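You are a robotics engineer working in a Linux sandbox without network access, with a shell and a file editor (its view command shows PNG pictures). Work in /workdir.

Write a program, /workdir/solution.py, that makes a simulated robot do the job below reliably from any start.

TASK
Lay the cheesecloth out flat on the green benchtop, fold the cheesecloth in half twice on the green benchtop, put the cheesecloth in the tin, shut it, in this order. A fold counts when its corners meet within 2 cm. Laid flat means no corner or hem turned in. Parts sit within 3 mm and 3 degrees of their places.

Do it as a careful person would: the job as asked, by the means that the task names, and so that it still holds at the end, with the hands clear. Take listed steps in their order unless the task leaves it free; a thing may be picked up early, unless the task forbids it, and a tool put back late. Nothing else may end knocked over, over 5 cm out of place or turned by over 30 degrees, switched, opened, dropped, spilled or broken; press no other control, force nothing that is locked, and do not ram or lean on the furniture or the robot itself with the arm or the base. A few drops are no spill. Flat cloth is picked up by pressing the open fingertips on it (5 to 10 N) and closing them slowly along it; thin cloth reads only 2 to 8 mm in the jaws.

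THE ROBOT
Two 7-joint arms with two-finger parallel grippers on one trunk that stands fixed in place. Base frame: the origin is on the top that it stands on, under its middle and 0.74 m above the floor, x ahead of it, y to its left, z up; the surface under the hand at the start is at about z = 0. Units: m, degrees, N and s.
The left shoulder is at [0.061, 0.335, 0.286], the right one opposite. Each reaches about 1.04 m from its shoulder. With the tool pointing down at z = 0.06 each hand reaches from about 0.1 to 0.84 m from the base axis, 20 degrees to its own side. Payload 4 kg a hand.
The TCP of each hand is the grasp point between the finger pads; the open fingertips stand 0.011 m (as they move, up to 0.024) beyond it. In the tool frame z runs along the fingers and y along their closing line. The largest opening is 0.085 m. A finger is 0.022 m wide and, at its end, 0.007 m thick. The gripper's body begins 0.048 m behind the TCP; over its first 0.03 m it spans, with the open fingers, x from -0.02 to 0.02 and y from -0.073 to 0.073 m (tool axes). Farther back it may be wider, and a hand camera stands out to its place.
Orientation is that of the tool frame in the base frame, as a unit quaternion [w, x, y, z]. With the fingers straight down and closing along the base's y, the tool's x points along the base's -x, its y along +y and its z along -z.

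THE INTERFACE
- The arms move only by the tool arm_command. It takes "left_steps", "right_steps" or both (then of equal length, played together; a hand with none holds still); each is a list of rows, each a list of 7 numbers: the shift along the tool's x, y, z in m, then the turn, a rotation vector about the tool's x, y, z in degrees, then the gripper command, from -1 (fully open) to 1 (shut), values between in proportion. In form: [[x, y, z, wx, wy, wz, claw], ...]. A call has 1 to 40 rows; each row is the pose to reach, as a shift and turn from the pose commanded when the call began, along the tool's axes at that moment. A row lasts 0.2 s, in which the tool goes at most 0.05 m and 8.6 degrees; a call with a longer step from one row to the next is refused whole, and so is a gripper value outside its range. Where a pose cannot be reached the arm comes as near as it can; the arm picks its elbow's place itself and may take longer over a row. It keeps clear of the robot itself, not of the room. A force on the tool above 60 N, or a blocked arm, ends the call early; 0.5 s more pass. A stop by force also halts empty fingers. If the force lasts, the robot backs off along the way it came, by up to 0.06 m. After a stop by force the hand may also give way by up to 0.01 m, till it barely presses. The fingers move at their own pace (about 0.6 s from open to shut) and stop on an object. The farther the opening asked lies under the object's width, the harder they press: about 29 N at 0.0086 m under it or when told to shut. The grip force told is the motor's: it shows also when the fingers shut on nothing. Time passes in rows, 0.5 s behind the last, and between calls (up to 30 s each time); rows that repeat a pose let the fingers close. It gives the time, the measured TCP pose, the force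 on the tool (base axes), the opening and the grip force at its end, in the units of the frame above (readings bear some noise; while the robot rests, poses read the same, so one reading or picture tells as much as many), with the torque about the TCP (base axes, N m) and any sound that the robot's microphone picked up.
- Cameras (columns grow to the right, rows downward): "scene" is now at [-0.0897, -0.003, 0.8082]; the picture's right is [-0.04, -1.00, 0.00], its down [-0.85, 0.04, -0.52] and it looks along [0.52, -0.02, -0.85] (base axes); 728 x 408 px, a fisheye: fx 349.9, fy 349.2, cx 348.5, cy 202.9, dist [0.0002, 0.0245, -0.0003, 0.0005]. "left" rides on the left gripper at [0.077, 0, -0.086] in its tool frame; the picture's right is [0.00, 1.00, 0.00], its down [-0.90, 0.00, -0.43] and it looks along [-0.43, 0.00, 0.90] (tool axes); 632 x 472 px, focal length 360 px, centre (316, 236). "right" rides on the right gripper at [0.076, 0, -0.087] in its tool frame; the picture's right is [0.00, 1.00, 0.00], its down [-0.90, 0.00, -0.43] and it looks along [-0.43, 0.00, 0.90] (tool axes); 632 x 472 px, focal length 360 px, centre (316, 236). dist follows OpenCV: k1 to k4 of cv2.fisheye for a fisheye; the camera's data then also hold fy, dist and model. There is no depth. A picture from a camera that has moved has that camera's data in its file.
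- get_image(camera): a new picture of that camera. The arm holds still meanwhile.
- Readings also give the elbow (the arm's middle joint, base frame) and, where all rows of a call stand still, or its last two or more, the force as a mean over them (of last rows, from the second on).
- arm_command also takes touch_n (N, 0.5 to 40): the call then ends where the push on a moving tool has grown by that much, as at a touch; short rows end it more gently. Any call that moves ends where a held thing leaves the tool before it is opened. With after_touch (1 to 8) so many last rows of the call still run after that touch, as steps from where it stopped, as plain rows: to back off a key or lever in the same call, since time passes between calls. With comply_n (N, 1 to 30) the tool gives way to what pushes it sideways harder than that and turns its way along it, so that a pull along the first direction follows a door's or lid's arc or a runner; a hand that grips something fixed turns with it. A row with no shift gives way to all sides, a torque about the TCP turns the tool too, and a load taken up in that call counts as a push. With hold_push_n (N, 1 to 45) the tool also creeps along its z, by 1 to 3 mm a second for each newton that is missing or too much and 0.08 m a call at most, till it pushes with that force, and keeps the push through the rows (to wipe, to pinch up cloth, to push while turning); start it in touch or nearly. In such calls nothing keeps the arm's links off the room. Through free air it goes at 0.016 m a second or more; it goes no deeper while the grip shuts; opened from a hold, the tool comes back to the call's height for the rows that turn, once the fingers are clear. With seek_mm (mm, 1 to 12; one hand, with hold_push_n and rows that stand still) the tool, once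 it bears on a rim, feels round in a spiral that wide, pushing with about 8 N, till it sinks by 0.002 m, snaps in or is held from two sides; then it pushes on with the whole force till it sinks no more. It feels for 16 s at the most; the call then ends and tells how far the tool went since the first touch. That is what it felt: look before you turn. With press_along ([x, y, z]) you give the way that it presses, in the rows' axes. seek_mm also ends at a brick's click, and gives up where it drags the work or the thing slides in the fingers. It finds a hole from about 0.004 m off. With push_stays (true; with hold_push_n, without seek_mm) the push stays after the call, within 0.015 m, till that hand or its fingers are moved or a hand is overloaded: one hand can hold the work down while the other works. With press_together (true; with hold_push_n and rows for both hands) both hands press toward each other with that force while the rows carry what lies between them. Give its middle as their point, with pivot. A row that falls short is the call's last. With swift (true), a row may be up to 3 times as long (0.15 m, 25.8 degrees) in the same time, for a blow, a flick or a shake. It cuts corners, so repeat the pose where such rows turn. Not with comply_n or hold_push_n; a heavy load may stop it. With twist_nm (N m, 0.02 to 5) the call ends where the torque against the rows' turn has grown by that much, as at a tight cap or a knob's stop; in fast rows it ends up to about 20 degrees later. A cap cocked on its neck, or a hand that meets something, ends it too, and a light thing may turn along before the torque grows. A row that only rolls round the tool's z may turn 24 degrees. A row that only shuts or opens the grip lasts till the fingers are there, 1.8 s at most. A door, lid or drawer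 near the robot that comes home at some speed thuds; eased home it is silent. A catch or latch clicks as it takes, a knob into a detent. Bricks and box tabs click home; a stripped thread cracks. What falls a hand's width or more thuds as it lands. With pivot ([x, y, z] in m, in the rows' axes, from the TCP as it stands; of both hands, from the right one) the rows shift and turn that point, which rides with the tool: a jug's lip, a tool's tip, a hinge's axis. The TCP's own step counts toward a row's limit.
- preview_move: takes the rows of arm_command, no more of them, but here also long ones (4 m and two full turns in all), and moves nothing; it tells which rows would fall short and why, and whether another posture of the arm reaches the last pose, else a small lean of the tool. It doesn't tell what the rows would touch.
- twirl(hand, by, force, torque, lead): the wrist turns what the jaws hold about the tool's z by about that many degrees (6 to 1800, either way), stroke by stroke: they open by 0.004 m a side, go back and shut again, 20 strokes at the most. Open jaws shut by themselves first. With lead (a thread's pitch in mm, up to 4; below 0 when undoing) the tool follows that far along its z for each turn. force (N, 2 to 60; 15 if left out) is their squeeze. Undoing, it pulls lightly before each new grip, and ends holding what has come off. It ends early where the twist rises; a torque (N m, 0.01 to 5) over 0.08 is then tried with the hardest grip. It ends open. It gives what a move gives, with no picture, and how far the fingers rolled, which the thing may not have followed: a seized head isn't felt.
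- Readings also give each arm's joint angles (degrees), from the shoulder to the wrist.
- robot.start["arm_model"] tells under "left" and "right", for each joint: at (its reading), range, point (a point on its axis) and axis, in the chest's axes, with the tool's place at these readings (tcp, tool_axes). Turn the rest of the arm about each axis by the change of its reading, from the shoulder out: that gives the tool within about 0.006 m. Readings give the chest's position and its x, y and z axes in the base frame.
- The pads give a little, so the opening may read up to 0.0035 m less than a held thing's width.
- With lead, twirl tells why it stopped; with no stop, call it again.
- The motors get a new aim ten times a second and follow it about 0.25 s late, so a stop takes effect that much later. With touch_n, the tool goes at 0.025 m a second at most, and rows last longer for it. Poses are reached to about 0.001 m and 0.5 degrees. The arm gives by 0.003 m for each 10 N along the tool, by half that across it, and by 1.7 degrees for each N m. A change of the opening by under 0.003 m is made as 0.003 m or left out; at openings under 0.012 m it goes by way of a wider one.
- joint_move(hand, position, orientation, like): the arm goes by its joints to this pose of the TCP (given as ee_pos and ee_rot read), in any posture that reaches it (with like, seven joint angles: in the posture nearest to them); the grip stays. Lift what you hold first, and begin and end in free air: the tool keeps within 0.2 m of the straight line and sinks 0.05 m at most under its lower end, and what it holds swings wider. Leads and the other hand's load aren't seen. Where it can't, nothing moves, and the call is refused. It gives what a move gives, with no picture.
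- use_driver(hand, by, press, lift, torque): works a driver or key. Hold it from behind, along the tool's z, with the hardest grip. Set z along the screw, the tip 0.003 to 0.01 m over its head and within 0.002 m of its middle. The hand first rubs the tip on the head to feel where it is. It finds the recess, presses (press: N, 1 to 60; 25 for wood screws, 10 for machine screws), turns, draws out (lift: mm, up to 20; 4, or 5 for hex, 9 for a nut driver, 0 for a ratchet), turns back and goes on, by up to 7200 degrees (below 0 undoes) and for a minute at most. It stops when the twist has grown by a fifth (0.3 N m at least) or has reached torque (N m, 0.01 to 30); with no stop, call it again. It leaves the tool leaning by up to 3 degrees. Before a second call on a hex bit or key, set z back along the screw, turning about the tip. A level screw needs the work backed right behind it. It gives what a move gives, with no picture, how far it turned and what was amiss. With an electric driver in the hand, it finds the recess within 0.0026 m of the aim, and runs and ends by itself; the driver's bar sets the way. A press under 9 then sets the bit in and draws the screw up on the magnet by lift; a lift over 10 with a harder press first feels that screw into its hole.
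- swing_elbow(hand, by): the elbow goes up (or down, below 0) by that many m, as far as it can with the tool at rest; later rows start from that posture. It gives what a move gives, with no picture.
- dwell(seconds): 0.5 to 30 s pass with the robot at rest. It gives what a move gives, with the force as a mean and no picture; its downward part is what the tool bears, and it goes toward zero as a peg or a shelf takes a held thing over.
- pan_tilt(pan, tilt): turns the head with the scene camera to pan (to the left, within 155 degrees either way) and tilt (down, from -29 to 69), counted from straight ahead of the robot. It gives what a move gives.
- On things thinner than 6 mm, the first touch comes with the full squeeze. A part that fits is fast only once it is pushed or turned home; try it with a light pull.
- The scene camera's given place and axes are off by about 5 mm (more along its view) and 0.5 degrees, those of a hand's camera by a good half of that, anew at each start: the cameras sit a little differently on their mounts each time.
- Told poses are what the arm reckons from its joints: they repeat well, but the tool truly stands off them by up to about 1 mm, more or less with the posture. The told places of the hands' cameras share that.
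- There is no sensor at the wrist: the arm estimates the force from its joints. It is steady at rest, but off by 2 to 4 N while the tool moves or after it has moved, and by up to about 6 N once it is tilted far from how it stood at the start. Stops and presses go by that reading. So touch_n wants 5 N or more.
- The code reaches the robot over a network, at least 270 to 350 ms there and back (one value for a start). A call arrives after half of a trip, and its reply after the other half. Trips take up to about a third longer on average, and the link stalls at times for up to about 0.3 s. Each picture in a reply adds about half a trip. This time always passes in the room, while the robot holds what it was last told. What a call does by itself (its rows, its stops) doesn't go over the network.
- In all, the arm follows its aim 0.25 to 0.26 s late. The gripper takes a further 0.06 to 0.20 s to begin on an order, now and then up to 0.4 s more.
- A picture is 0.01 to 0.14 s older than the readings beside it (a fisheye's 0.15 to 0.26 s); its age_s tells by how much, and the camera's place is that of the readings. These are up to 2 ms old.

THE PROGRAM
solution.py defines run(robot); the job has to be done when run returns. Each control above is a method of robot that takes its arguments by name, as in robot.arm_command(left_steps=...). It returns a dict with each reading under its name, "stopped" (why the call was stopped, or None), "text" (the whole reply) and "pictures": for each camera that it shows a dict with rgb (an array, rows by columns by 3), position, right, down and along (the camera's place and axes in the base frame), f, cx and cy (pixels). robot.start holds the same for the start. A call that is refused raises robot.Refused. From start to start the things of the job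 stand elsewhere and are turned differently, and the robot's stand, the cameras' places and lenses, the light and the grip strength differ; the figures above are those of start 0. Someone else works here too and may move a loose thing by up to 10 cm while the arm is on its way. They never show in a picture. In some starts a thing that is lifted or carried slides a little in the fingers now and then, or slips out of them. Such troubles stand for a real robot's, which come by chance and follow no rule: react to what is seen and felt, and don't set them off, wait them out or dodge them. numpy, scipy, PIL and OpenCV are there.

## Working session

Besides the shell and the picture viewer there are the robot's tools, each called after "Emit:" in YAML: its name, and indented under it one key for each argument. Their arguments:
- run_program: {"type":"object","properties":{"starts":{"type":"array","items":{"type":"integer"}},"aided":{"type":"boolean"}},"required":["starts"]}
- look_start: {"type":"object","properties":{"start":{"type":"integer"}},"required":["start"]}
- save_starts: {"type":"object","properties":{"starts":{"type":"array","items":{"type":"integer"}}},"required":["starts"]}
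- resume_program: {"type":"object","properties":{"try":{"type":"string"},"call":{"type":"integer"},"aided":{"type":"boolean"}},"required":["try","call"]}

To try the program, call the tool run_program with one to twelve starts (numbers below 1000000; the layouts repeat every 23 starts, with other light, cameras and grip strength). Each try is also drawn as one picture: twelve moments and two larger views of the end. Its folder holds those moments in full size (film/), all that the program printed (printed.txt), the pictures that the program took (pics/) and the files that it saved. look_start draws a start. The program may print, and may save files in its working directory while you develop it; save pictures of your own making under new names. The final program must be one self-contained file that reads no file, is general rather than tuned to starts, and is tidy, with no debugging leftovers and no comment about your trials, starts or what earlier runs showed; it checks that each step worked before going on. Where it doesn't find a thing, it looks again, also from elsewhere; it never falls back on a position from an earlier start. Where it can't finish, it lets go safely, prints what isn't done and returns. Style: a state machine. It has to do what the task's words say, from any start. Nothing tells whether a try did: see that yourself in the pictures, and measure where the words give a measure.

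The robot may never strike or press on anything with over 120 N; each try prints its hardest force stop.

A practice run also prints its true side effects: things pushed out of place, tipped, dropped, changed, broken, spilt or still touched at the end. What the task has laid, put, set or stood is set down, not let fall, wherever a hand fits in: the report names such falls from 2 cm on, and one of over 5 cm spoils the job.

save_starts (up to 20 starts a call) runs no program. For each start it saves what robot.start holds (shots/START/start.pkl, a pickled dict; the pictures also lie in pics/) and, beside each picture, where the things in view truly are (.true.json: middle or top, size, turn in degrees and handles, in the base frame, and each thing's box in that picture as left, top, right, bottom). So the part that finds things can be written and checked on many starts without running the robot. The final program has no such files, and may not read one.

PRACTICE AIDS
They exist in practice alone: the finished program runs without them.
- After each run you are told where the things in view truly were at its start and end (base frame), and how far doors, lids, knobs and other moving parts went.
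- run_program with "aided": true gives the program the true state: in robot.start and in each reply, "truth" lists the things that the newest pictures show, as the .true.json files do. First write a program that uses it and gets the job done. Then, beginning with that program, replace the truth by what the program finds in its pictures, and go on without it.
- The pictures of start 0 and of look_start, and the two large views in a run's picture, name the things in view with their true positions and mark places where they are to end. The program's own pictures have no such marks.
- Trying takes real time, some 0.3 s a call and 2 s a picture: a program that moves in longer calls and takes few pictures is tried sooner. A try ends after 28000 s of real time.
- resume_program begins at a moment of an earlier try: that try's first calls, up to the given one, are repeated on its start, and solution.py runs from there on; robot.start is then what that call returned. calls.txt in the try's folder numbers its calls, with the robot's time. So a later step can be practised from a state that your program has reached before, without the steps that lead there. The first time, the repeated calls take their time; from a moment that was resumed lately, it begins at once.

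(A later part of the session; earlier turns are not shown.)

```bash
cd /workdir; sed -n 385,437p src/1_base.py; sed -n 1,200p src/2_see.py
```

```text
        while path:
            done, stopped = self.send([row for _, row in path[:40]], **({"touch_n": touch} if touch else {}))
            lost = bool(stopped) and "left the tool" in stopped
            if stopped and (watch if lost else touch):
                return False
            hitches += bool(stopped)
            if hitches > 3 or (stopped and not lost):
                raise Setback("a move was stopped: " + stopped)
            number, row = path[done - 1]
            path = path[done:]
            if stopped or (path and any(length(row[hand].tip() - self.pose[hand].tip()) > 0.004 for hand in row)):
                hitches += not stopped
                legs = legs[path[0][0] if path else number:]
                path = self.rows(legs)
        for hand, pose in goal.items():
            if not self.reached(hand, pose, within):
                raise Setback(f"the {hand} hand fell short of its pose")
        return True

    def reached(self, hand, pose, within=0.02):
        return length(pose.tip() - self.pose[hand].tip()) < within and abs(pose.yaw - self.pose[hand].yaw) < 10

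    def twisted(self, hand):
        """Whether the arm has strayed from its plain posture, where joints run into their stops."""
        plain = plain_posture(hand, self.pose[hand])
        return abs(self.reading[hand + "_joint angles"][0] - plain[0]) > 30

    def go_by_joints(self, hand, pose):
        x, y, z, w = map(float, Rotation.from_matrix(pose.axes()).as_quat())
        self.take(self.robot.joint_move(hand=hand, position=list(map(float, pose.tcp())), orientation=[w, x, y, z],
                                        like=plain_posture(hand, pose)))

    def travel(self, poses, height=0.13):
        """Go up, across and down to these poses. An arm that is twisted or held up goes by its joints."""
        up = {hand: self.pose[hand].but(z=max(self.pose[hand].z, height)) for hand in poses}
        over = {hand: pose.but(z=max(pose.z, height)) for hand, pose in poses.items()}
        direct = {hand: pose for hand, pose in over.items() if not self.twisted(hand)}
        if not all(self.reached(hand, pose, 0.005) for hand, pose in over.items()):
            with suppress(Setback):
                self.move(up, Leg({**up, **direct}, step=0.045, arc=True))
        for hand in list(poses) * 2:
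            if self.twisted(hand) or not self.reached(hand, over[hand]):
                with suppress(self.robot.Refused):
                    self.go_by_joints(hand, over[hand])
        for hand, pose in over.items():
            if not self.reached(hand, pose, 0.05):
                raise Setback(f"the {hand} arm found no way to its pose")
        if any(pose.z < height or pose.gap != self.gap[hand] for hand, pose in poses.items()):
            self.move(Leg(poses, rows=2), within=0.05)

    def lift(self, hands, by):
        """Straight up; this also takes the give of a press out of the arms."""
        self.move({hand: self.pose[hand].but(z=self.pose[hand].z + by) for hand in hands}, within=1.0)


# ---------------------------------------------------------------- pictures

def disc(radius):
    size = 2 * int(round(radius)) + 1
    return cv2.getStructuringElement(cv2.MORPH_ELLIPSE, (size, size))


def morph(mask, operation, radius):
    return cv2.morphologyEx(mask.astype(np.uint8), operation, disc(radius)).astype(bool)


def largest_contour(mask):
    contours = cv2.findContours(mask.astype(np.uint8), cv2.RETR_EXTERNAL, cv2.CHAIN_APPROX_NONE)[0]
    return max(contours, key=cv2.contourArea)[:, 0] if contours else None


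class Colours:
    """What each pixel shows, from its log(G/R), log(G/B) and log(R) relative to the benchtop's."""

    def __init__(self, values, valid):
        self.values, self.valid = values, valid
        self.not_red, self.not_blue, self.light = np.moveaxis(values, -1, 0)
        bright = self.light > 0.62
        self.green = valid & ~bright & (self.not_red > -0.15) & (self.not_blue > -0.14)
        self.blue = valid & ~self.green & (self.not_blue - 0.6 * self.not_red < -0.11) & (self.not_red > -0.34)
        self.warm = valid & ~self.blue & (bright | (self.not_red < -0.17))
        self.pale = self.warm & (self.light > 0.25)


class Grid:
    """A square raster on a level plane."""

    def __init__(self, centre, reach, step):
        self.step, self.origin = step, np.asarray(centre) - reach
        ticks = np.arange(0, 2 * reach, step)
        self.points = np.stack(np.meshgrid(ticks, ticks), axis=-1) + self.origin

    def world(self, cells):
        return self.origin + np.asarray(cells, float) * self.step

    def cells(self, points):
        return np.round((np.asarray(points) - self.origin) / self.step).astype(np.int32)

    def fill(self, polygon):
        mask = np.zeros(self.points.shape[:2], np.uint8)
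        return cv2.fillPoly(mask, [self.cells(polygon)], 1).astype(bool)


class View:
    """One picture, with its camera's pose and the parts of the robot that may hide things."""

    def __init__(self, picture, bench_colour, robot_balls, on_hand):
        self.lens, self.robot_balls = picture, robot_balls
        self.told_position = np.array(picture["position"], float)
        self.told_axes = np.array([picture[name] for name in ("right", "down", "along")], float).T
        self.correct(np.zeros(6))
        red, green, blue = np.moveaxis(np.log(cv2.GaussianBlur(np.float32(picture["rgb"]), (0, 0), 0.7) + 3), -1, 0)
        values = np.stack([green - red, green - blue, red], axis=-1)
        valid = np.ones(red.shape, bool)
        if on_hand:
            valid[int(FINGER_ROW * len(valid)):] = False
        self.bench_colour = self.find_bench_colour(values[valid][::5], bench_colour)
        self.colours = Colours(np.float32(values - self.bench_colour), valid)

    @staticmethod
    def find_bench_colour(samples, known):
        if known is None:
            lit = samples[samples[:, 2] > math.log(35)]
            greenness = lit[:, 0] + lit[:, 1]
            known = np.median(lit[greenness >= np.percentile(greenness, 90)], axis=0)
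        alike = np.abs(samples[:, :2] - known[:2]).max(axis=1) < 0.07
        return np.median(samples[alike], axis=0) if alike.mean() > 0.05 else known

    def correct(self, error):
        """Allow for the way that the camera sits on its mount: a shift and a turn in its own axes."""
        self.position = self.told_position + self.told_axes @ error[:3]
        self.axes = self.told_axes @ Rotation.from_rotvec(error[3:]).as_matrix()

    def pixels(self, points, z):
        lens = self.lens
        x, y, depth = np.moveaxis((np.insert(points, 2, z, axis=-1) - self.position) @ self.axes, -1, 0)
        if lens.get("model") == "fisheye":
            radius = np.hypot(x, y) + 1e-9
            angle = np.arctan2(radius, depth)
            scale = angle * (1 + sum(k * angle ** (2 * n + 2) for n, k in enumerate(lens["dist"]))) / radius
        else:
            scale = 1 / np.maximum(depth, 1e-3)
        return np.stack([lens["cx"] + lens["f"] * x * scale, lens["cy"] + lens.get("fy", lens["f"]) * y * scale], -1)

    def on_plane(self, pixels, z, slope=(0.0, 0.0), through=(0.0, 0.0)):
        """Where the rays of a hand camera's pixels meet a plane."""
        lens = self.lens
        rays = np.insert((pixels - [lens["cx"], lens["cy"]]) / lens["f"], 2, 1.0, axis=-1) @ self.axes.T
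        normal = np.array([-slope[0], -slope[1], 1.0])
        reach = (np.array([*through, z]) - self.position) @ normal / (rays @ normal)
        return self.position[:2] + rays[..., :2] * reach[..., None]

    def shadow(self, point, z):
        """Where the line of sight through a point meets the level z, and how much it magnifies."""
        scale = (self.position[2] - z) / (self.position[2] - point[2])
        return self.position[:2] + (point[:2] - self.position[:2]) * scale, scale

    def cover(self, box, margin):
        """The part of the benchtop that a box hides."""
        base = box.outline(margin)
        top = [self.shadow(np.array([*corner, box.z]), 0.0)[0] for corner in base]
        return cv2.convexHull(np.vstack([base, top]).astype(np.float32))[:, 0]

    def sample(self, points, z):
        where = self.pixels(points, z).astype(np.float32)
        valid = cv2.remap(self.colours.valid.astype(np.float32), where, None, cv2.INTER_LINEAR) > 0.99
        return Colours(cv2.remap(self.colours.values, where, None, cv2.INTER_LINEAR), valid)

    def from_above(self, grid, z):
        """The picture as seen from straight above, without what the robot hides."""
        seen = self.sample(grid.points, z)
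        hidden = np.zeros(seen.valid.shape, np.uint8)
        for ball in self.robot_balls[self.robot_balls[:, 2] < self.position[2] - 0.12]:
            centre, scale = self.shadow(ball, z)
            radius = (1.15 * ball[3] + 0.005) * scale / grid.step
            cv2.circle(hidden, tuple(map(int, grid.cells(centre))), int(radius), 1, -1)
        return Colours(seen.values, seen.valid & (hidden == 0))


def mount_error(views, boxes):
    """How a hand camera sits on its mount, found by matching the benchtop between its pictures."""
    grid = Grid(np.mean([view.position[:2] for view in views], axis=0), 0.42, 0.0015)
    patch, play = 24, 9
    marks, usable = [], []
    for view in views:
        seen = view.from_above(grid, 0.0)
        bench = morph(morph(seen.green, cv2.MORPH_CLOSE, 7), cv2.MORPH_ERODE, 4) & seen.valid
        for box in boxes:
            bench &= ~grid.fill(view.cover(box, 0.02))
        usable.append(cv2.erode(bench.astype(np.uint8), np.ones((2 * patch + 1,) * 2, np.uint8), borderValue=0))
        stains = cv2.GaussianBlur(np.ascontiguousarray(seen.not_red), (0, 0), 1.0)
        marks.append(stains - cv2.GaussianBlur(stains, (0, 0), 8))
    matches = []
    for i, j in itertools.combinations(range(len(views)), 2):
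        pairs, edge = [], patch + play
        for row, column in itertools.product(range(edge, len(grid.points) - edge, 16), repeat=2):
            if usable[i][row, column] and usable[j][row, column]:
                fit = cv2.matchTemplate(marks[j][row - edge:row + edge + 1, column - edge:column + edge + 1],
                                        marks[i][row - patch:row + patch + 1, column - patch:column + patch + 1],
                                        cv2.TM_CCOEFF_NORMED)
                _, best, _, (x, y) = cv2.minMaxLoc(fit)
                if best > 0.7 and 0 < x < 2 * play and 0 < y < 2 * play:
                    fine = [(a - b) / (2 * (a + b - 2 * best) - 1e-9)
                            for a, b in ((fit[y, x - 1], fit[y, x + 1]), (fit[y - 1, x], fit[y + 1, x]))]
                    pairs.append([[column, row], [column + x - play + fine[0], row + y - play + fine[1]]])
        if pairs:
            places = grid.world(pairs)
            matches.append((i, j, views[i].pixels(places[:, 0], 0.0), views[j].pixels(places[:, 1], 0.0)))
    usual = np.array([0.003] * 3 + [0.005] * 3)

    def misfit(scaled):
        for view in views:
            view.correct(scaled * usual)
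        apart = [(views[i].on_plane(a, 0.0) - views[j].on_plane(b, 0.0)).ravel() / 0.001 for i, j, a, b in matches]
        return np.concatenate(apart + [scaled])

    return least_squares(misfit, np.zeros(6), loss="soft_l1").x * usual


# ---------------------------------------------------------------- finding the bench, the tin and the lid

def find_bench(view):
    grid = Grid((0.3, 0.0), 1.1, 0.004)
    green = morph(view.from_above(grid, 0.0).green, cv2.MORPH_OPEN, 4)
    _, labels, stats, _ = cv2.connectedComponentsWithStats(green.astype(np.uint8))
    large = np.flatnonzero(stats[:, cv2.CC_STAT_AREA] * grid.step ** 2 > 0.01)
    cells = np.argwhere(np.isin(labels, large) & green)[:, ::-1]
    return bounding_rectangle(grid.world(cells)) if len(cells) * grid.step ** 2 > 0.2 else None


def refine_bench(bench, views):
    """Move each side of the benchtop's outline onto the edge that the hand camera sees."""
    lines, across = [], np.arange(-0.04, 0.04, 0.001)
    for a, b in sides(bench):
        out, shares, offsets = -leftward(unit(b - a)), [], []
        along = np.linspace(0.03, 0.97, 120)
        for view in views:
            seen = view.sample((a + np.outer(along, b - a))[:, None] + across[:, None] * out, 0.0)
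            floor = ~seen.green & ~seen.blue & ~seen.pale
            clean = seen.valid.all(axis=1) & seen.green[:, :8].all(axis=1) & (floor[:, -8:].mean(axis=1) > 0.7)
            shares += list(along[clean])
            offsets += list(across[0] + 0.001 * seen.green[clean].sum(axis=1))
        start = slope = 0.0
        if len(offsets) >= 15:
            start, slope = least_squares(lambda p: np.append(p[0] + p[1] * np.array(shares) - offsets, p[1] * 0.1),
                                         [np.median(offsets), 0.0], loss="cauchy", f_scale=0.002).x
        lines.append((a + start * out, b + (start + slope) * out))
    return np.array([crossing(lines[k - 1], lines[k]) for k in range(4)])


def crossing(first, second):
    (a, b), (c, d) = first, second
    return a + (b - a) * np.linalg.solve(np.column_stack([b - a, c - d]), c - a)[0]
```

```bash
cd /workdir; cat dev/tr.py; cat dev/fd.py; cat dev/pick.py; cat dev/t6.py; python3 dev/tr.py 072 | cut -c1-220 | head -150
```

```text
import sys,glob,re,json,numpy as np
# tr.py RUN [starts]: trace of the corner errors through folds, pats and stow
def C(l):
    t=json.JSONDecoder().raw_decode(l[l.index('{'):])[0]; return np.array(t['own_corners'])*1000, t['lies_open']
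def show(l):
    c,o=C(l); sp=max(np.linalg.norm(a-b) for a in c for b in c)
    if sp<110: 
        m=c.mean(0); m[2]=0; return 'K%d/%d%s'%(sp,max(np.linalg.norm((a-b)[:2]) for a in c for b in c),str(np.round(c-m).astype(int).tolist()).replace(' ','') if FULL else '')
    ps=min((((0,1),(2,3)),((0,3),(1,2))),key=lambda ps:sum(np.linalg.norm(c[a]-c[b]) for a,b in ps))
    if max(np.linalg.norm(c[a]-c[b]) for a,b in ps)<100: return 'p'+','.join('%d'%np.linalg.norm(c[a]-c[b]) for a,b in ps)
    return '%d%%'%(o*100)
FULL='-f' in sys.argv; sel=[a for a in sys.argv[2:] if a!='-f']
for d in sorted(glob.glob('/workdir/runs/%s_*'%sys.argv[1]), key=lambda s:int(s.split('start')[-1])):
    if sel and d.split('start')[-1] not in sel: continue
    out=[]; st=''; L=open(d+'/log.txt').read().split('\n')
    for i,l in enumerate(L):
        if l.startswith('STATE'):
            n=l.split()[1]
            if n!='inspect': st=n; out+=[] if n in('survey','make_room') else [{'spread':'s','fold_once':'\n    F1','fold_again':'F2','check_tin':'tin'}.get(n,n)]
        elif l.startswith('  VARY'): out.append('{'+re.sub(r"[' {}]|STOW_|F[12]_",'',l[l.index('{'):])+'}')
        elif l.startswith('  TRUE') and 'null' not in l:
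            m=re.search(r'creases (\d+)',L[i-1]); out.append('['+show(l)+(' c'+m.group(1) if m and st not in('spread','make_room','unfold') else '')+']')
        elif l.startswith(('  HELD','  RELEASED')) and st in('stow',): out.append(l[2].lower()+':'+show(l))
        elif l.startswith('  PATTED'): out.append(show(l))
        elif "{'hold_push_n': 14}" in l and "{'hold_push_n': 14}" in L[i-1] and st in('fold_once','fold_again','stow'): out.append('o'+','.join('%.1f'%(1000*float(x)) for x in re.findall(r"\], ([\d.e-]+), \[",L[i+1])))
        elif l.startswith('PRINT') and 'enough' not in l: out.append('<'+l[6:].strip()[:60].replace('the fingers closed on nothing','empty').replace('the load slipped out of the fingers','slip')+'>')
        elif l.startswith('CRASH'): out.append('CRASH '+' '.join(L[i+1:i+14])[-400:])
        elif l.startswith('END'): out.append(l.split()[1]+' END '+show(l))
    print(d.split('start')[-1]+':',' '.join(out))
import sys,glob,re,json,numpy as np
# fd.py RUN...: per fold and hand: error of the carried corners (ahead, outward, z) held / released, and how far the lower corners slid
def C(l): return np.array(json.JSONDecoder().raw_decode(l[l.index('{'):])[0]['own_corners'])*1000
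for d in sorted(sum([glob.glob('/workdir/runs/%s_*'%r) for r in sys.argv[1:]],[]), key=lambda s:(s.split('_start')[0],int(s.split('start')[-1]))):
    L=open(d+'/log.txt').read().split('\n')
    for i,l in enumerate(L):
        if l.startswith('STATE fold_'):
            j=next((k for k in range(i+1,len(L)) if L[k].startswith('STATE')),len(L)); blk=L[i:j]
            P=[x for x in blk if 'PINCH' in x]; H=[x for x in blk if x.startswith('  HELD')]; R=[x for x in blk if x.startswith('  RELEASED')]
            if not(P and H and R): continue
            b=C([x for x in L[:i] if x.startswith(('  TRUE','  PATTED'))][-1]); h=C(H[0]); r=C(R[0]); P=eval(P[0][7:]); hp=[k for k,x in enumerate(blk) if 'hold_push_n' in x]
            op=re.findall(r"\], ([\d.e-]+), \[",blk[hp[-1]+1]); out=[]; V=[re.sub(r"[' {}]|F_",'',x[x.index('{'):]) for x in L[i-1:i+2] if 'VARY' in x]
            u=np.array([np.cos(np.radians(P[0][2])),np.sin(np.radians(P[0][2]))]); mid=np.mean([p[1] for p in P],axis=0)*1000
            for p,o in zip(P,op):
                a=np.array(p[1])*1000; v=np.array([-u[1],u[0]]); v*=np.sign(v@(a-mid)) or 1; s='%s l%d o%.1f'%(p[0][0],np.dot(p[4],v),1000*float(o))
                near=[k for k in range(4) if np.linalg.norm(b[k,:2]-a)<80]; tg=[k for k in range(4) if np.linalg.norm(b[k,:2]-a-300*u)<90]
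                if near and tg:
                    f=lambda e:'%d,%d'%(e[:2]@u,e[:2]@v)
                    s+=' slid(%s)'%f(r[tg].mean(0)-b[tg].mean(0))
                    for k in sorted(near,key=lambda k:b[k,2]): s+=' [was %s z%d held %s z%d -> %s z%d]'%(f(b[k]-np.append(a,0)),b[k,2],f(h[k]-b[tg].mean(0)),h[k,2],f(r[k]-r[tg].mean(0)),r[k,2])
                out.append(s)
            print(d.split('/')[-1].replace('start',''),l.split()[1][5:],P[0][2],*V,' | '.join(out))
import sys, cv2, numpy as np, glob, re
# pick.py RUN state cell ncols offsets(comma) [crop] : pictures after that state
run, kind, W, N = sys.argv[1], sys.argv[2], int(sys.argv[3]), int(sys.argv[4]); offs=[int(x) for x in sys.argv[5].split(',')]; crop=int(sys.argv[6]) if len(sys.argv)>6 else 0
cells=[]
for d in sorted(glob.glob('/workdir/runs/%s_*'%run), key=lambda s:int(s.split('start')[-1])):
    n=0
    for l in open(d+'/log.txt'):
        if l.startswith('  TRUE'): n+=1
        if l.startswith('STATE '+kind):
            fs=sorted(glob.glob(d+'/v*.png'))
            for o in offs:
                im=np.zeros((W,W,3),np.uint8)
                if 0<=n-1+o<len(fs):
                    im=cv2.imread(fs[n-1+o]); k=(len(im)-crop)//2 if crop else 0
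                    im=cv2.resize(im[k:len(im)-k,k:len(im)-k] if k>0 else im,(W,W),interpolation=cv2.INTER_AREA)
                    cv2.putText(im,d.split('start')[-1]+':'+fs[n-1+o].split('/')[-1][1:3],(3,14),0,0.45,(0,255,255),1)
                cells.append(im)
cells+=[np.zeros((W,W,3),np.uint8)]*(-len(cells)%N)
cv2.imwrite('/tmp/m.png',np.vstack([np.hstack(cells[k:k+N]) for k in range(0,len(cells),N)]))
import sys, pickle, json, time, glob, os
for f in sorted(glob.glob('/workdir/src/[1-4]_*.py')): exec(compile(open(f).read(),f,'exec'))
class R: pass
cache=pickle.load(open('/tmp/places.pkl','rb'))
def name(f,p): return {0:'toFar',90:'toL',180:'toNear',-180:'toNear',-90:'toR'}[int(round(wrap(heading(f.across)-p.yaw)/90)*90)]
def leans(f): return '' if f.cost==math.inf else ' '.join('%s(y%d l%s)'%(h[0],f.pinches[h].pose.yaw,'/'.join('%d'%length(q.lean) for q in (f.pinches[h].pose,f.tops[h],f.goals[h]))) for h in HANDS)
for i in map(int,sys.argv[1:]) if sys.argv[1:] else range(23):
    b,ti,li,p=cache[i]; e=R(); e.bench=b; e.tin=Box(**ti); e.lid=Box(**li); p=Workplace(**p); t0=time.time()
    print(i,p.centre.round(2),p.yaw,'tin',e.tin.centre.round(2))
    for side in range(4):
        f=plan_fold(p.outline(),side,e,FIRST); c,g=second_fold(f.outline,f.across,e)
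        if f.cost+c<math.inf or sys.argv[1:]: print('    %s %.2f %s | %s %.2f %s stow %.2f'%(name(f,p),f.cost,leans(f),name(g,p),g.cost,leans(g),c-g.cost))
    print('    %.1fs'%(time.time()-t0)) if i==0 else 0
0: [25%] s [97%] 
    F1 o0.0,1.9 <fold_once: empty> [98% c0] 
    F1 o2.4,1.9 [p23,6 c174] press p23,6 p18,6 {F_SWEEP:0.0,F_SLIDE:0.0175} F2 o2.9,3.1 [25% c2723] t=239.0 END 25%
1: <make_room: the knob is not between the fingers> [27%] s [86%] s <spread: slip> [37%] s [81%] s [97%] iron [97% c476] iron [96% c486] s [94%] s [99%] 
    F1 o2.1,2.1 t=472.8 END p22,12
3: <make_room: the knob is not between the fingers> <make_room: a move was stopped: stopped in row 9 (left hand):> <make_room: slip> <make_room: slip> <make_room: slip> <make_room: slip> <Stopped, as 'survey' was tried t
4: <make_room: the fingers met something at the knob> [28%] s [56%] s [95%] 
    F1 o1.9,1.9 [p24,15 c33] iron [p25,20 c0] s [85%] s [97%] 
    F1 o1.9,2.5 [p4,16 c298] press p4,29 p4,28 {F_SWEEP:0.0,F_SLIDE:0.0175} F2 o4.7,1.9 [K36/34 c388] t=418.8 END K36/34
6: [28%] s [87%] s [97%] iron [98% c0] iron [99% c0] s [94%] s [86%] s [93%] s [97%] s [99%] iron [99% c73] iron [99% c91] t=476.3 END 99%
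8: <make_room: the knob is not between the fingers> [28%] s [82%] s [98%] 
    F1 o2.3,1.7 [p4,11 c190] press p4,6 p4,6 {F_SWEEP:0.025,F_SLIDE:0.0} F2 o4.4,2.7 [27% c2144] t=288.7 END 27%
9: <make_room: the knob is not between the fingers> [24%] s <spread: slip> [32%] s [31%] s [48%] s [97%] 
    F1 o2.3,2.0 [p7,29 c652] press p7,28 p6,28 {F_SWEEP:0.025,F_SLIDE:0.0} F2 o2.3,10.6 [K59/59 c126] t=351.4 END K59/59
11: [24%] s [89%] s [97%] 
    F1 o2.5,2.0 [p13,19 c0] press p14,19 p14,19 {F_SWEEP:0.0,F_SLIDE:0.0175} F2 o4.0,2.5 [27% c2621] t=248.9 END 27%
13: [27%] s [47%] s <spread: empty> [47%] s [97%] 
    F1 o1.5,0.0 <fold_once: empty> [96% c60] 
    F1 o1.5,2.4 [p6,18 c75] press p5,14 p6,14 {F_SWEEP:0.025,F_SLIDE:0.0} F2 o2.7,2.7 [K38/37 c172] t=325.1 END K38/37
14: [25%] s [77%] s [97%] 
    F1 o1.6,1.9 [p19,26 c222] press p19,28 p19,28 {F_SWEEP:0.0,F_SLIDE:0.0175} F2 o2.4,2.4 [K27/27 c96] press K28/28 {BITE:0.05,TILT:6,SWEEP:0.02} stow o3.5 h:K32/24 r:K31/26 K30/30 tin [K30/30 c83] t=310.8 END K30/30
16: [28%] s [67%] s <spread: slip> <inspect: the tin or the lid has moved> [26%] s [48%] s [91%] s <spread: slip> [43%] s [94%] s [97%] t=436.5 END 97%
17: [28%] s [82%] s [97%] 
    F1 o2.0,2.0 [p21,10 c107] press p21,7 p20,7 {F_SWEEP:0.0,F_SLIDE:0.0175} F2 o3.2,3.2 [K30/26 c453] t=278.9 END K30/26
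```

```bash
cd /workdir; python3 dev/fd.py 072 | grep again | cut -c1-330; python3 dev/t6.py | cut -c1-200
```

```text
072_0 again -179 SWEEP:0.0,SLIDE:0.0175 l l5 o2.9 slid(-3,-2) [was -26,12 z1 held -115,-144 z15 -> -109,-140 z12] [was -28,16 z5 held -15,7 z13 -> 5,20 z15] | r l6 o3.1
072_4 again -178 SWEEP:0.0,SLIDE:0.0175 l l5 o4.7 | r l6 o1.9 slid(2,1) [was -27,12 z1 held -7,-4 z13 -> -8,-2 z22] [was -25,16 z1 held -3,-9 z32 -> 23,7 z8]
072_8 again 43 SWEEP:0.025,SLIDE:0.0 l l17 o4.4 | r l17 o2.7 slid(-3,0) [was -25,9 z1 held -135,-153 z21 -> -127,-154 z20] [was -27,12 z3 held -19,2 z13 -> 13,5 z18]
072_9 again 177 SWEEP:0.025,SLIDE:0.0 l l6 o2.3 slid(-13,10) [was -31,11 z6 held -7,5 z36 -> 47,0 z1] [was -28,17 z6 held -6,13 z24 -> 29,4 z1] | r l5 o10.6
072_11 again -178 SWEEP:0.0,SLIDE:0.0175 l l5 o4.0 | r l6 o2.5 slid(-10,-3) [was -30,-3 z1 held -96,-157 z21 -> -86,-156 z17] [was -27,13 z9 held -15,5 z17 -> 18,12 z14]
072_13 again 14 SWEEP:0.025,SLIDE:0.0 l l12 o2.7 | r l11 o2.7 slid(-9,6) [was -33,9 z5 held -11,-7 z24 -> 23,-25 z12] [was -19,12 z10 held -11,-3 z22 -> 31,-17 z9]
072_14 again -175 SWEEP:0.0,SLIDE:0.0175 l l5 o2.4 slid(1,-7) [was -26,17 z6 held -6,-6 z25 -> 4,3 z16] [was -19,-5 z20 held -7,-40 z26 -> 17,-7 z1] | r l6 o2.4
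072_17 again -179 SWEEP:0.0,SLIDE:0.0175 l l5 o3.2 slid(8,-10) [was -29,10 z1 held -13,-1 z20 -> 9,4 z7] [was -29,13 z8 held -13,5 z17 -> 17,12 z15] | r l6 o3.2
0 [ 0.42 -0.08] 0.0 tin [0.35 0.32]
    toR 0.24 l(y-360 l3/18/12) r(y-180 l3/6/6) | toNear 0.80 l(y-90 l6/12/24) r(y-269 l6/0/18) stow 0.06
    toFar 0.17 l(y-270 l6/0/0) r(y-90 l24/0/0) | toL 0.61 l(y-360 l12/24/18) r(y-180 l3/0/0) stow 0.03
    toL 0.22 l(y-360 l18/12/0) r(y-180 l3/6/0) | toNear 0.09 l(y-90 l6/6/6) r(y-270 l6/6/12) stow 0.03
    toNear 0.08 l(y-270 l3/0/0) r(y-270 l3/0/18) | toL 0.55 l(y-360 l6/12/6) r(y-180 l12/6/6) stow 0.03
    1.1s
1 [ 0.43 -0.06] 0.0 tin [0.3  0.34]
    toR 0.22 l(y-180 l3/12/18) r(y-180 l6/6/6) | toNear 0.40 l(y-90 l6/6/24) r(y-270 l6/6/12) stow 0.07
    toFar 0.09 l(y-270 l6/0/0) r(y-90 l18/0/0) | toL 0.69 l(y-360 l18/24/24) r(y-180 l6/0/0) stow 0.02
    toL 0.20 l(y-360 l12/12/0) r(y-180 l6/0/0) | toNear 0.07 l(y-89 l6/6/0) r(y-270 l6/6/12) stow 0.08
    toNear 0.03 l(y-270 l3/0/0) r(y-270 l3/0/12) | toR 0.48 l(y-360 l6/12/6) r(y-180 l12/12/18) stow 0.07
2 [ 0.3 -0. ] 0.0 tin [0.26 0.54]
3 [0.36 0.06] -45.0 tin [0.62 0.4 ]
    toR 0.37 l(y-225 l3/0/24) r(y-225 l3/0/6) | toFar 2.08 l(y-135 l24/24/24) r(y-135 l3/18/12) stow 0.05
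    toFar 0.01 l(y-135 l3/0/0) r(y-135 l6/0/0) | toL 0.61 l(y-225 l18/18/18) r(y-225 l24/24/24) stow 0.03
    toL 0.70 l(y-225 l24/0/0) r(y-225 l6/0/0) | toNear 0.61 l(y-135 l24/24/24) r(y-135 l18/18/18) stow 0.03
    toNear 0.00 l(y-315 l3/0/0) r(y-135 l3/0/0) | toR 2.18 l(y-225 l6/6/6) r(y-224 l24/24/24) stow 0.99
4 [ 0.42 -0.02] 0.0 tin [0.43 0.36]
    toR 0.12 l(y-180 l6/6/12) r(y-180 l6/0/0) | toNear 0.29 l(y-90 l6/6/24) r(y-269 l6/6/6) stow 0.00
    toFar 0.16 l(y-90 l6/0/0) r(y-90 l12/0/0) | toL 0.59 l(y-360 l18/24/24) r(y-179 l3/6/6) stow 0.00
    toL 0.12 l(y-180 l12/6/0) r(y-180 l3/0/6) | toNear 0.16 l(y-89 l6/6/0) r(y-270 l6/6/24) stow 0.09
    toNear 0.01 l(y-270 l3/0/0) r(y-270 l3/0/6) | toR 0.47 l(y-360 l3/12/6) r(y-180 l18/6/18) stow 0.00
5 [ 0.37 -0.06] 0.0 tin [0.34 0.31]
    toR 0.12 l(y-360 l6/6/18) r(y-180 l3/0/0) | toNear 1.32 l(y-90 l6/18/24) r(y-270 l6/0/18) stow 0.02
    toFar 0.39 l(y-270 l3/0/0) r(y-90 l24/0/0) | toL 0.40 l(y-360 l12/24/18) r(y-180 l3/0/0) stow 0.01
    toL 0.14 l(y-359 l24/0/0) r(y-179 l6/0/0) | toNear 0.40 l(y-90 l6/6/0) r(y-270 l6/6/12) stow 0.08
    toNear 0.36 l(y-90 l3/0/0) r(y-90 l3/0/24) | toL 0.60 l(y-360 l12/12/0) r(y-180 l18/6/12) stow 0.08
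6 [ 0.42 -0.1 ] 0.0 tin [0.42 0.29]
    toR 0.32 l(y-360 l3/18/18) r(y-180 l3/12/0) | toNear 1.08 l(y-90 l6/12/24) r(y-270 l6/0/18) stow 0.01
    toFar 0.23 l(y-270 l6/0/0) r(y-90 l24/0/0) | toL 0.63 l(y-360 l12/24/18) r(y-179 l3/0/0) stow 0.01
    toL 0.31 l(y-360 l18/18/0) r(y-180 l3/12/0) | toNear 0.09 l(y-89 l6/6/12) r(y-270 l6/6/6) stow 0.01
    toNear 0.16 l(y-270 l3/0/12) r(y-90 l3/0/24) | toR 0.60 l(y-360 l6/18/6) r(y-180 l6/0/12) stow 0.01
7 [ 0.34 -0.04] 0.0 tin [0.31 0.31]
    toR 0.17 l(y-180 l12/0/18) r(y-180 l3/0/0) | toNear 1.87 l(y-90 l6/18/24) r(y-270 l6/0/18) stow 0.09
    toFar 1.35 l(y-270 l6/0/0) r(y-90 l18/0/0) | toL 0.27 l(y-360 l6/18/12) r(y-180 l6/6/6) stow 0.02
    toL 0.17 l(y-180 l24/0/12) r(y-180 l6/0/0) | toNear 1.15 l(y-90 l6/6/6) r(y-270 l6/6/12) stow 0.24
    toNear 0.71 l(y-270 l3/0/6) r(y-90 l3/0/18) | toR 0.87 l(y-360 l12/0/12) r(y-180 l24/18/18) stow 0.09
8 [0.34 0.06] -45.0 tin [0.65 0.32]
    toFar 0.04 l(y-315 l6/0/0) r(y-135 l6/0/0) | toL 0.61 l(y-225 l18/18/18) r(y-225 l24/24/24) stow 0.02
9 [ 0.4  -0.06] 0.0 tin [0.42 0.33]
    toR 0.16 l(y-360 l3/6/12) r(y-180 l3/6/6) | toNear 0.89 l(y-90 l6/12/24) r(y-269 l6/0/18) stow 0.03
    toFar 0.32 l(y-270 l3/0/0) r(y-270 l18/0/0) | toL 0.43 l(y-360 l12/24/18) r(y-180 l3/6/0) stow 0.03
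    toL 0.14 l(y-360 l18/6/0) r(y-180 l3/6/0) | toNear 0.16 l(y-90 l6/6/6) r(y-270 l6/6/12) stow 0.03
    toNear 0.09 l(y-270 l3/0/6) r(y-90 l3/0/18) | toR 0.55 l(y-360 l3/12/6) r(y-180 l12/6/12) stow 0.03
10 [0.36 0.04] -45.0 tin [0.65 0.41]
    toR 0.35 l(y-225 l3/0/24) r(y-225 l3/0/6) | toFar 2.05 l(y-135 l24/24/24) r(y-135 l3/12/12) stow 0.05
    toFar 0.03 l(y-135 l3/0/0) r(y-135 l12/0/0) | toL 0.61 l(y-225 l18/18/18) r(y-225 l24/24/24) stow 0.04
    toL 0.62 l(y-225 l24/0/0) r(y-225 l6/0/0) | toNear 0.61 l(y-135 l24/24/24) r(y-135 l18/18/18) stow 0.04
    toNear 0.03 l(y-134 l3/0/0) r(y-134 l3/0/5) | toR 2.35 l(y-225 l6/6/0) r(y-224 l24/24/24) stow 9.00
11 [0.42 0.02] 0.0 tin [0.39 0.43]
    toR 0.12 l(y-180 l3/0/6) r(y-180 l12/6/0) | toNear 0.16 l(y-90 l6/6/24) r(y-270 l6/6/0) stow 0.01
    toFar 0.16 l(y-270 l12/0/0) r(y-270 l6/0/0) | toL 0.76 l(y-180 l6/6/0) r(y0 l24/24/18) stow 0.01
    toL 0.12 l(y-180 l6/0/0) r(y-180 l6/6/12) | toNear 0.29 l(y-90 l6/6/6) r(y-270 l6/6/24) stow 0.20
    toNear 0.01 l(y-270 l3/0/6) r(y-270 l3/0/0) | toR 0.39 l(y-180 l6/6/18) r(y0 l3/12/0) stow 0.01
12 [ 0.4  -0.04] 0.0 tin [0.29 0.37]
    toR 0.13 l(y-180 l6/6/12) r(y-180 l6/0/6) | toNear 0.52 l(y-90 l6/6/24) r(y-270 l6/6/12) stow 0.08
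    toFar 0.15 l(y-90 l3/0/0) r(y-90 l18/0/0) | toL 0.43 l(y-360 l18/24/24) r(y-180 l6/6/0) stow 0.03
    toL 0.13 l(y-360 l18/0/0) r(y-180 l3/0/0) | toNear 0.18 l(y-90 l6/6/0) r(y-270 l6/6/18) stow 0.10
    toNear 0.06 l(y-90 l3/0/0) r(y-90 l3/0/12) | toL 0.48 l(y-360 l6/12/0) r(y-180 l12/6/12) stow 0.10
13 [0.42 0.1 ] 0.0 tin [ 0.35 -0.27]
    toR 0.31 l(y-180 l3/12/0) r(y-180 l18/18/0) | toNear 0.09 l(y-90 l6/6/6) r(y-270 l6/6/12) stow 0.06
    toFar 0.23 l(y-270 l24/0/0) r(y-90 l6/0/0) | toR 0.63 l(y-180 l3/0/0) r(y0 l12/24/18) stow 0.01
    toL 0.32 l(y-180 l3/12/0) r(y-180 l3/18/18) | toNear 1.08 l(y-90 l6/0/18) r(y-270 l6/12/24) stow 0.01
    toNear 0.16 l(y-270 l3/0/24) r(y-90 l3/0/12) | toL 0.60 l(y-179 l6/0/12) r(y0 l6/18/6) stow 0.01
14 [ 0.43 -0.06] 0.0 tin [0.33 0.34]
    toR 0.22 l(y-180 l3/12/18) r(y-180 l6/6/6) | toNear 0.40 l(y-90 l6/6/24) r(y-270 l6/6/12) stow 0.07
    toFar 0.09 l(y-270 l6/0/0) r(y-90 l18/0/0) | toL 0.69 l(y-360 l18/24/24) r(y-180 l6/0/0) stow 0.04
    toL 0.20 l(y-360 l12/12/0) r(y-180 l6/0/0) | toNear 0.07 l(y-89 l6/6/0) r(y-270 l6/6/12) stow 0.02
    toNear 0.03 l(y-270 l3/0/0) r(y-270 l3/0/12) | toL 0.51 l(y-360 l12/12/6) r(y-180 l24/12/6) stow 0.02
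15 [ 0.42 -0.06] 0.0 tin [0.39 0.36]
    toR 0.19 l(y-360 l3/12/12) r(y-180 l3/0/6) | toNear 0.49 l(y-90 l6/6/24) r(y-270 l6/6/12) stow 0.05
    toFar 0.15 l(y-90 l3/0/0) r(y-90 l18/0/0) | toL 0.54 l(y-359 l18/24/24) r(y-180 l6/6/0) stow 0.03
    toL 0.18 l(y-360 l18/6/0) r(y-180 l3/6/0) | toNear 0.11 l(y-90 l6/6/6) r(y-270 l6/6/12) stow 0.03
    toNear 0.06 l(y-270 l3/0/0) r(y-270 l3/0/12) | toL 0.50 l(y-360 l6/12/6) r(y-180 l12/6/6) stow 0.03
16 [ 0.4  -0.04] 0.0 tin [0.44 0.36]
    toR 0.13 l(y-180 l6/6/12) r(y-180 l6/0/6) | toNear 0.52 l(y-90 l6/6/24) r(y-270 l6/6/12) stow 0.01
    toFar 0.15 l(y-90 l3/0/0) r(y-90 l18/0/0) | toL 0.43 l(y-360 l18/24/24) r(y-180 l6/6/0) stow 0.01
    toL 0.13 l(y-360 l18/0/0) r(y-180 l3/0/0) | toNear 0.18 l(y-90 l6/6/0) r(y-270 l6/6/18) stow 0.05
    toNear 0.06 l(y-90 l3/0/0) r(y-90 l3/0/12) | toL 0.48 l(y-360 l6/12/0) r(y-180 l12/6/12) stow 0.05
17 [ 0.43 -0.08] 0.0 tin [0.37 0.32]
    toR 0.30 l(y-360 l3/18/12) r(y-180 l3/6/6) | toNear 0.51 l(y-90 l6/12/24) r(y-270 l6/0/12) stow 0.04
    toFar 0.10 l(y-270 l6/0/0) r(y-90 l18/0/0) | toL 0.71 l(y-360 l18/24/24) r(y-180 l6/0/0) stow 0.02
    toL 0.25 l(y-360 l12/18/0) r(y-180 l6/0/0) | toNear 0.07 l(y-90 l6/6/6) r(y-270 l6/6/6) stow 0.02
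    toNear 0.07 l(y-270 l3/0/0) r(y-270 l3/0/18) | toL 0.58 l(y-360 l6/12/6) r(y-180 l12/12/6) stow 0.02
18 [ 0.4  -0.04] 0.0 tin [0.37 0.34]
    toR 0.13 l(y-180 l6/6/12) r(y-180 l6/0/6) | toNear 0.52 l(y-90 l6/6/24) r(y-270 l6/6/12) stow 0.01
    toFar 0.15 l(y-90 l3/0/0) r(y-90 l18/0/0) | toL 0.43 l(y-360 l18/24/24) r(y-180 l6/6/0) stow 0.01
    toL 0.13 l(y-360 l18/0/0) r(y-180 l3/0/0) | toNear 0.18 l(y-90 l6/6/0) r(y-270 l6/6/18) stow 0.05
    toNear 0.06 l(y-90 l3/0/0) r(y-90 l3/0/12) | toL 0.48 l(y-360 l6/12/0) r(y-180 l12/6/12) stow 0.05
19 [ 0.4  -0.02] 0.0 tin [0.47 0.39]
    toR 0.08 l(y-180 l6/0/12) r(y-180 l6/0/0) | toNear 0.45 l(y-90 l6/6/24) r(y-269 l6/6/6) stow 0.01
    toFar 0.22 l(y-90 l6/0/0) r(y-90 l12/0/0) | toL 0.47 l(y-359 l18/24/24) r(y-180 l6/6/0) stow 0.01
    toL 0.10 l(y-180 l12/0/6) r(y-180 l6/0/6) | toNear 0.24 l(y-90 l6/6/0) r(y-270 l6/6/18) stow 0.10
    toNear 0.05 l(y-90 l3/0/0) r(y-89 l3/0/12) | toR 0.49 l(y-360 l6/12/6) r(y-180 l24/6/18) stow 0.01
20 [ 0.42 -0.06] 0.0 tin [0.36 0.32]
    toR 0.19 l(y-360 l3/12/12) r(y-180 l3/0/6) | toNear 0.49 l(y-90 l6/6/24) r(y-270 l6/6/12) stow 0.01
    toFar 0.15 l(y-90 l3/0/0) r(y-90 l18/0/0) | toL 0.54 l(y-359 l18/24/24) r(y-180 l6/6/0) stow 0.00
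    toL 0.18 l(y-360 l18/6/0) r(y-180 l3/6/0) | toNear 0.11 l(y-90 l6/6/6) r(y-270 l6/6/12) stow 0.01
    toNear 0.06 l(y-270 l3/0/0) r(y-270 l3/0/12) | toL 0.50 l(y-360 l6/12/6) r(y-180 l12/6/6) stow 0.01
21 [ 0.4  -0.06] 0.0 tin [0.37 0.35]
    toR 0.16 l(y-360 l3/6/12) r(y-180 l3/6/6) | toNear 0.89 l(y-90 l6/12/24) r(y-269 l6/0/18) stow 0.04
    toFar 0.32 l(y-270 l3/0/0) r(y-270 l18/0/0) | toL 0.43 l(y-360 l12/24/18) r(y-180 l3/6/0) stow 0.04
    toL 0.14 l(y-360 l18/6/0) r(y-180 l3/6/0) | toNear 0.16 l(y-90 l6/6/6) r(y-270 l6/6/12) stow 0.05
    toNear 0.09 l(y-270 l3/0/6) r(y-90 l3/0/18) | toR 0.55 l(y-360 l3/12/6) r(y-180 l12/6/12) stow 0.04
22 [ 0.42 -0.06] 0.0 tin [0.4  0.31]
    toR 0.19 l(y-360 l3/12/12) r(y-180 l3/0/6) | toNear 0.49 l(y-90 l6/6/24) r(y-270 l6/6/12) stow 0.00
    toFar 0.15 l(y-90 l3/0/0) r(y-90 l18/0/0) | toL 0.54 l(y-359 l18/24/24) r(y-180 l6/6/0) stow 0.00
    toL 0.18 l(y-360 l18/6/0) r(y-180 l3/6/0) | toNear 0.11 l(y-90 l6/6/6) r(y-270 l6/6/12) stow 0.00
    toNear 0.06 l(y-270 l3/0/0) r(y-270 l3/0/12) | toL 0.50 l(y-360 l6/12/6) r(y-180 l12/6/6) stow 0.00
```

```bash
cd /workdir; python3 dev/tr.py 057 -f | grep -o "F1.*" | cut -c1-330; echo; python3 dev/tr.py 071 -f | grep -o "F1.*" | cut -c1-260; ls runs | tail -3; grep -n "def fold_again" -A32 /tmp/src_070/4_job.py
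```

```text
F1 o2.9,2.4 [p18,18 c0] {SPOT:0.5,SWEEP:0.04} F2 o3.6 [K26/23[[10,-4,22],[4,1,1],[-14,-1,10],[0,4,7]] c633] {BITE:0.04} stow o2.4 h:31% tin [32% c572] tin [32% c530] tin [32% c575] tin [32% c542] tin [32% c568] tin [32% c533] tin [32% c563] tin [32% c541] tin [32% c596] tin [32% c528] tin [32% c546] tin [32% c582] <Stopped, as '
F1 o1.6,2.1 [p2,3 c0] {SPOT:0.5,SWEEP:0.04} F2 o5.3 [K13/9[[0,-3,12],[0,-2,1],[-1,0,3],[2,6,12]] c0] {BITE:0.04} stow o2.8 h:p11,18 tin [p5,19 c742] tin [p5,19 c746] tin [p5,19 c747] tin [p5,19 c743] tin [p5,19 c747] tin [p5,19 c739] tin [p5,19 c765] tin [p5,19 c764] tin [p5,19 c770] tin [p5,19 c728] tin [p5,19 c758] tin [p5,19 
F1 o2.0,2.0 [p2,9 c2] {SPOT:0.5,SWEEP:0.04} F2 o3.5 [K95/95[[14,-69,9],[-6,20,17],[-2,24,7],[-7,24,1]] c1061] {BITE:0.04} stow o3.3 h:42% tin [42% c1119] [42% c305] unfold s [p54,78] s [30%] s [45%] s t=505.3 END 53%
F1 o2.1,2.1 [p13,3 c23] {SPOT:0.5,SWEEP:0.04} F2 o6.0 [K20/14[[-4,4,1],[8,6,17],[-2,-3,18],[0,-6,9]] c192] {BITE:0.04} stow o3.7 h:K51/46[[-30,12,5],[4,0,32],[12,-6,29],[14,-6,19]] tin [K47/45[[-21,22,5],[0,-4,19],[9,-12,20],[13,-8,10]] c114] t=307.1 END K47/45[[-21,22,5],[0,-4,19],[9,-12,20],[13,-8,10]]
F1 o1.5,1.5 [p14,11 c0] {SPOT:0.5,SWEEP:0.04} F2 o4.0 [K23/22[[4,0,6],[-12,-1,1],[-2,-2,6],[10,4,6]] c1511] {BITE:0.04} stow o1.9 h:p7,9 tin [p7,9 c948] [p7,9 c212] unfold [28%] s [69%] s [96%] {BITE:0.022,SPOT:0.045} 
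F1 o1.5,1.9 [p6,26 c0] {SPOT:0.5,SWEEP:0.04} F2 o1.5 t=478.7 END 31%
F1 o1.6,1.2 [p10,7 c0] {SPOT:0.5,SWEEP:0.04} F2 o3.2 [K20/19[[-2,9,8],[-4,-10,1],[2,-6,1],[4,7,7]] c0] {BITE:0.04} stow o2.7 h:K85/85[[-15,0,17],[-29,-18,16],[52,8,5],[-8,9,15]] tin [K90/90[[-24,5,12],[-26,-25,5],[60,7,5],[-10,14,13]] c417] t=290.4 END K90/90[[-24,5,12],[-26,-25,5],[60,7,5],[-10,14,13]]
F1 o1.7,1.7 [p23,23 c0] {SPOT:0.5,SWEEP:0.04} F2 o6.1 [K30/29[[-11,1,4],[-14,-5,1],[10,0,3],[14,5,5]] c0] unfold <unfold: slip> [28%] s <spread: empty> [28%] s [68%] s [97%] {BITE:0.022,SPOT:0.045} 
F1 o2.0,2.0 [p67,37 c661] s <spread: empty> [p73,33] s t=500.0 END 45%
F1 o2.9,1.6 [p7,11 c0] {SPOT:0.5,SWEEP:0.04} F2 o2.9 [34% c2074] unfold [p72,76] s [44%] s [52%] s [36%] s [31%] s t=501.4 END 70%
F1 o2.7,1.7 [p4,15 c0] {SPOT:0.5,SWEEP:0.04} F2 o4.0 [K35/29[[4,8,19],[-14,-3,2],[-4,4,1],[14,-10,22]] c308] {BITE:0.04} stow o2.7 h:32% tin [32% c422] t=347.7 END 32%
F1 o2.0,2.6 [p10,7 c4] {SPOT:0.5,SWEEP:0.04} F2 o4.3 [K30/13[[6,-1,30],[-1,3,1],[-7,2,6],[3,-4,21]] c398] {BITE:0.05} stow o4.3 h:K31/23[[14,2,32],[-3,0,13],[-9,-2,35],[-3,0,44]] tin [K26/22[[9,-6,30],[1,-10,5],[-9,8,17],[0,8,22]] c514] t=262.1 END K26/22[[9,-6,30],[1,-10,5],[-9,8,17],[0,8,22]]
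F1 o1.6,2.0 [p5,3 c0] {SPOT:0.5,SWEEP:0.04} F2 o4.7 [K15/9[[0,4,6],[2,-2,20],[-6,-2,10],[4,0,7]] c0] {BITE:0.04} stow o3.9 h:K22/13[[-6,3,20],[2,0,41],[6,-4,36],[-2,0,26]] tin [K20/12[[-3,0,8],[-4,4,28],[4,-5,15],[4,1,10]] c15] t=329.5 END K20/12[[-3,0,8],[-4,4,28],[4,-5,15],[4,1,10]]
F1 o2.0,1.5 [p8,7 c66] {SPOT:0.5,SWEEP:0.04} F2 o9.5 [K16/14[[8,-3,9],[-6,-4,1],[-1,2,2],[0,4,6]] c7] {BITE:0.04} stow o2.5 h:p7,37 tin [p7,37 c110] [p7,37 c509] unfold s [46%] s [86%] s [100%] iron [99% c0] {BITE:0.031,SPOT:0.1} 
F1 o1.5,2.5 [p10,22 c6] {SPOT:0.5,SWEEP:0.04} F2 o4.5 [K47/47[[-15,2,11],[-9,6,11],[-7,0,23],[31,-8,5]] c197] {BITE:0.05} stow o4.0 h:K50/45[[-5,-5,18],[-1,0,19],[-10,-16,40],[17,20,18]] tin [K47/30[[-8,-2,6],[-6,0,5],[-6,-7,45],[20,9,8]] c96] t=497.1 END K47/30[[-8,-2,6],[-6,0,5],[-6,-7,45],[20,9,8]]

F1 o1.9,1.7 [p2,10 c5] press p3,10 p3,10 F2 o3.1 [K22/22[[10,-5,7],[-9,-5,1],[-11,4,6],[9,5,5]] c476] press K22/22[[10,-5,7],[-9,-4,1],[-11,4,6],[9,5,5]] stow o4.8 h:K28/23[[10,2,26],[-13,-4,11],[-1,-1,23],[3,2,9]] r:K28/27[[12,-4,15],[-14,-4,5],[-6,7,22],[8,1
F1 o2.1,1.6 [p3,2 c3] press p3,3 p3,3 F2 o4.8 [K17/17[[-4,6,1],[8,-2,7],[2,-9,7],[-6,6,3]] c134] press K17/17[[-4,7,1],[7,-3,6],[2,-9,5],[-6,6,3]] stow o3.7 h:K47/41[[-25,-9,5],[16,0,28],[12,1,22],[-3,9,18]] r:K32/30[[-14,8,5],[13,-6,17],[5,-12,14],[-4,8,11]] 
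F1 o2.0,2.0 [p3,7 c78] press p4,7 p3,7 F2 o6.8 [K18/18[[-3,2,1],[-6,3,3],[8,-9,3],[2,3,8]] c617] press K18/18[[-3,2,1],[-6,4,3],[8,-8,3],[0,2,8]] stow o3.5 h:K43/41[[-19,-18,10],[14,0,5],[8,14,20],[-3,6,23]] r:K42/42[[-21,-7,9],[-1,5,5],[19,6,5],[2,-4,13]] K42
F1 o2.1,2.1 [p7,6 c0] press p7,6 p7,6 F2 o2.3 [K31/27[[-6,-16,15],[-2,7,1],[-8,7,3],[15,2,1]] c1422] unfold [28%] s [66%] s t=488.1 END 97%
F1 o1.5,1.5 [p18,10 c3] press p18,10 p18,11 F2 o2.8 [27% c2524] brush [K20/20[[-13,-4,5],[1,9,8],[7,-5,7],[6,-1,6]] c2229] brush [K20/20[[-13,-4,5],[1,10,8],[7,-6,7],[6,0,6]] c2257] unfold [56%] s [86%] s [96%] iron [97% c0] iron [98% c0] s t=517.5 END 95%
F1 o1.6,2.0 [p3,6 c0] press p3,6 p4,6 F2 o2.7 [K21/21[[-10,0,6],[9,-9,4],[8,8,8],[-7,2,3]] c2268] unfold [p28,51] s t=443.4 END 45%
F1 o1.7,1.7 [p9,3 c156] press p9,3 p9,2 F2 o3.1 [K30/30[[10,-8,18],[-12,-1,1],[-14,-1,3],[14,10,4]] c1058] brush [K57/56[[31,18,14],[-16,-12,2],[-18,-12,4],[4,6,3]] c1717] unfold [p28,69] s [p39,40] s [30%] s [35%] s t=469.8 END p76,58
F1 o2.1,2.1 [p11,5 c255] press p11,5 p11,5 F2 o2.1 [32% c3133] unfold <unfold: empty> [31%] s [32%] s [37%] s [77%] s t=489.6 END 96%
F1 o2.0,2.3 [p17,7 c0] press p12,6 p12,6 F2 o2.6 [K87/87[[-8,4,5],[-12,20,1],[-16,24,5],[35,-48,6]] c488] press K87/87[[-9,4,5],[-11,20,1],[-15,24,5],[36,-48,6]] stow o6.9 h:K25/25[[-5,1,18],[-1,10,5],[5,5,10],[0,-15,7]] r:K76/76[[-8,20,8],[4,2,5],[2,28,5],[2,
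F1 o1.6,0.8 [64% c1788] s [99%] {HEIGHT:0.165,SWEEP:0.0,SLIDE:0.0175,LEAN:0} 
F1 o2.0,2.0 [p6,4 c0] press p6,2 p6,2 F2 o2.7 t=485.9 END 31%
F1 o1.5,1.5 [p22,18 c64] press p21,18 p21,19 F2 o4.0 [K29/29[[-9,-4,2],[-13,9,10],[12,-6,7],[11,2,3]] c271] press K30/30[[-8,-4,2],[-14,9,10],[12,-6,7],[12,2,3]] stow o4.5 h:K40/29[[0,-2,27],[-13,15,51],[8,-6,32],[6,-6,22]] r:K35/34[[-4,-4,10],[-20,6,16],[10,-
F1 o1.5,2.5 t=479.6 END p8,11
072_start6
072_start8
072_start9
162:    def fold_again(self):
163-        """One hand carries a short side over to the other."""
164-        return self.fold([self.fold_option(k, {hand: F2_SPOT if (b - a) @ self.folds[0] < 0 else 1 - F2_SPOT}, F2_BITE)
165-                          for k, (a, b) in enumerate(sides(self.corners)) if length(b - a) < 0.75 * CLOTH
166-                          for hand in HANDS], F2_HEIGHT, F2_REST, F2_SWEEP)
167-
168-    def stow(self):
169-        """Hang the packet up by a corner and draw it down into the tin, along the tin's diagonal."""
170-        eyes, arms, hand = self.eyes, self.arms, self.eyes.hand
171-        centre = self.corners.mean(axis=0)
172-        corner = max(self.corners, key=lambda point: STOW_SIGN * (point - centre) @ sum(self.folds))
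173-        inward, half, bite = heading(centre - corner), CLOTH / 2 / math.sqrt(2), STOW_BITE
174-        options = []
175-        for pinch, k in itertools.product(pinches_at(hand, corner + bite * direction(inward), inward, bite, tilt=STOW_TILT), range(4)):
176-            way = eyes.tin.yaw + 45 + 90 * k
177-            turn = wrap(way + STOW_TURN - inward)
178-            path = [eased(hand, Pose(eyes.tin.centre + ahead * direction(way), z, pinch.pose.yaw + turn, 0.0), z < 0.1)
179-                    for ahead, z in ((0.01 - half, 0.30), (0.01 - half, 0.23), (0.05 - half, 0.16), (0.0, 0.087),
180-                                     (half - bite - 0.01, 0.03), (half - bite + 0.005, 0.014))]
181-            cost = pinch.cost ** 2 + max(cost for cost, _ in path) ** 2 + abs(turn) / 1000
182-            options.append((cost, pinch, [pose for _, pose in path], direction(way)))
183-        _, pinch, path, way = min(options, key=lambda option: option[0])
184-        self.pinch({hand: pinch})
185-        held = arms.pose[hand].but(lean=(0.0, 0.0))
186-        self.carry(Leg({hand: held.shifted(0.04 * direction(inward), z=0.15)}, 0.02),
187-                   Leg({hand: eased(hand, held.shifted(0.1 * direction(inward), z=0.30), False)[1]}, 0.02),
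188-                   Leg({hand: path[0]}, 0.025, arc=True), Leg({hand: path[0]}, rows=3))
189-        self.carry(*(Leg({hand: pose}, 0.015) for pose in path[1:]))
190-        self.release([hand], STOW_SWEEP * way, 0.07)
191-        return self.check_tin
192-
193-    def check_tin(self):
194-        """See whether the folded cloth lies inside the tin."""
```

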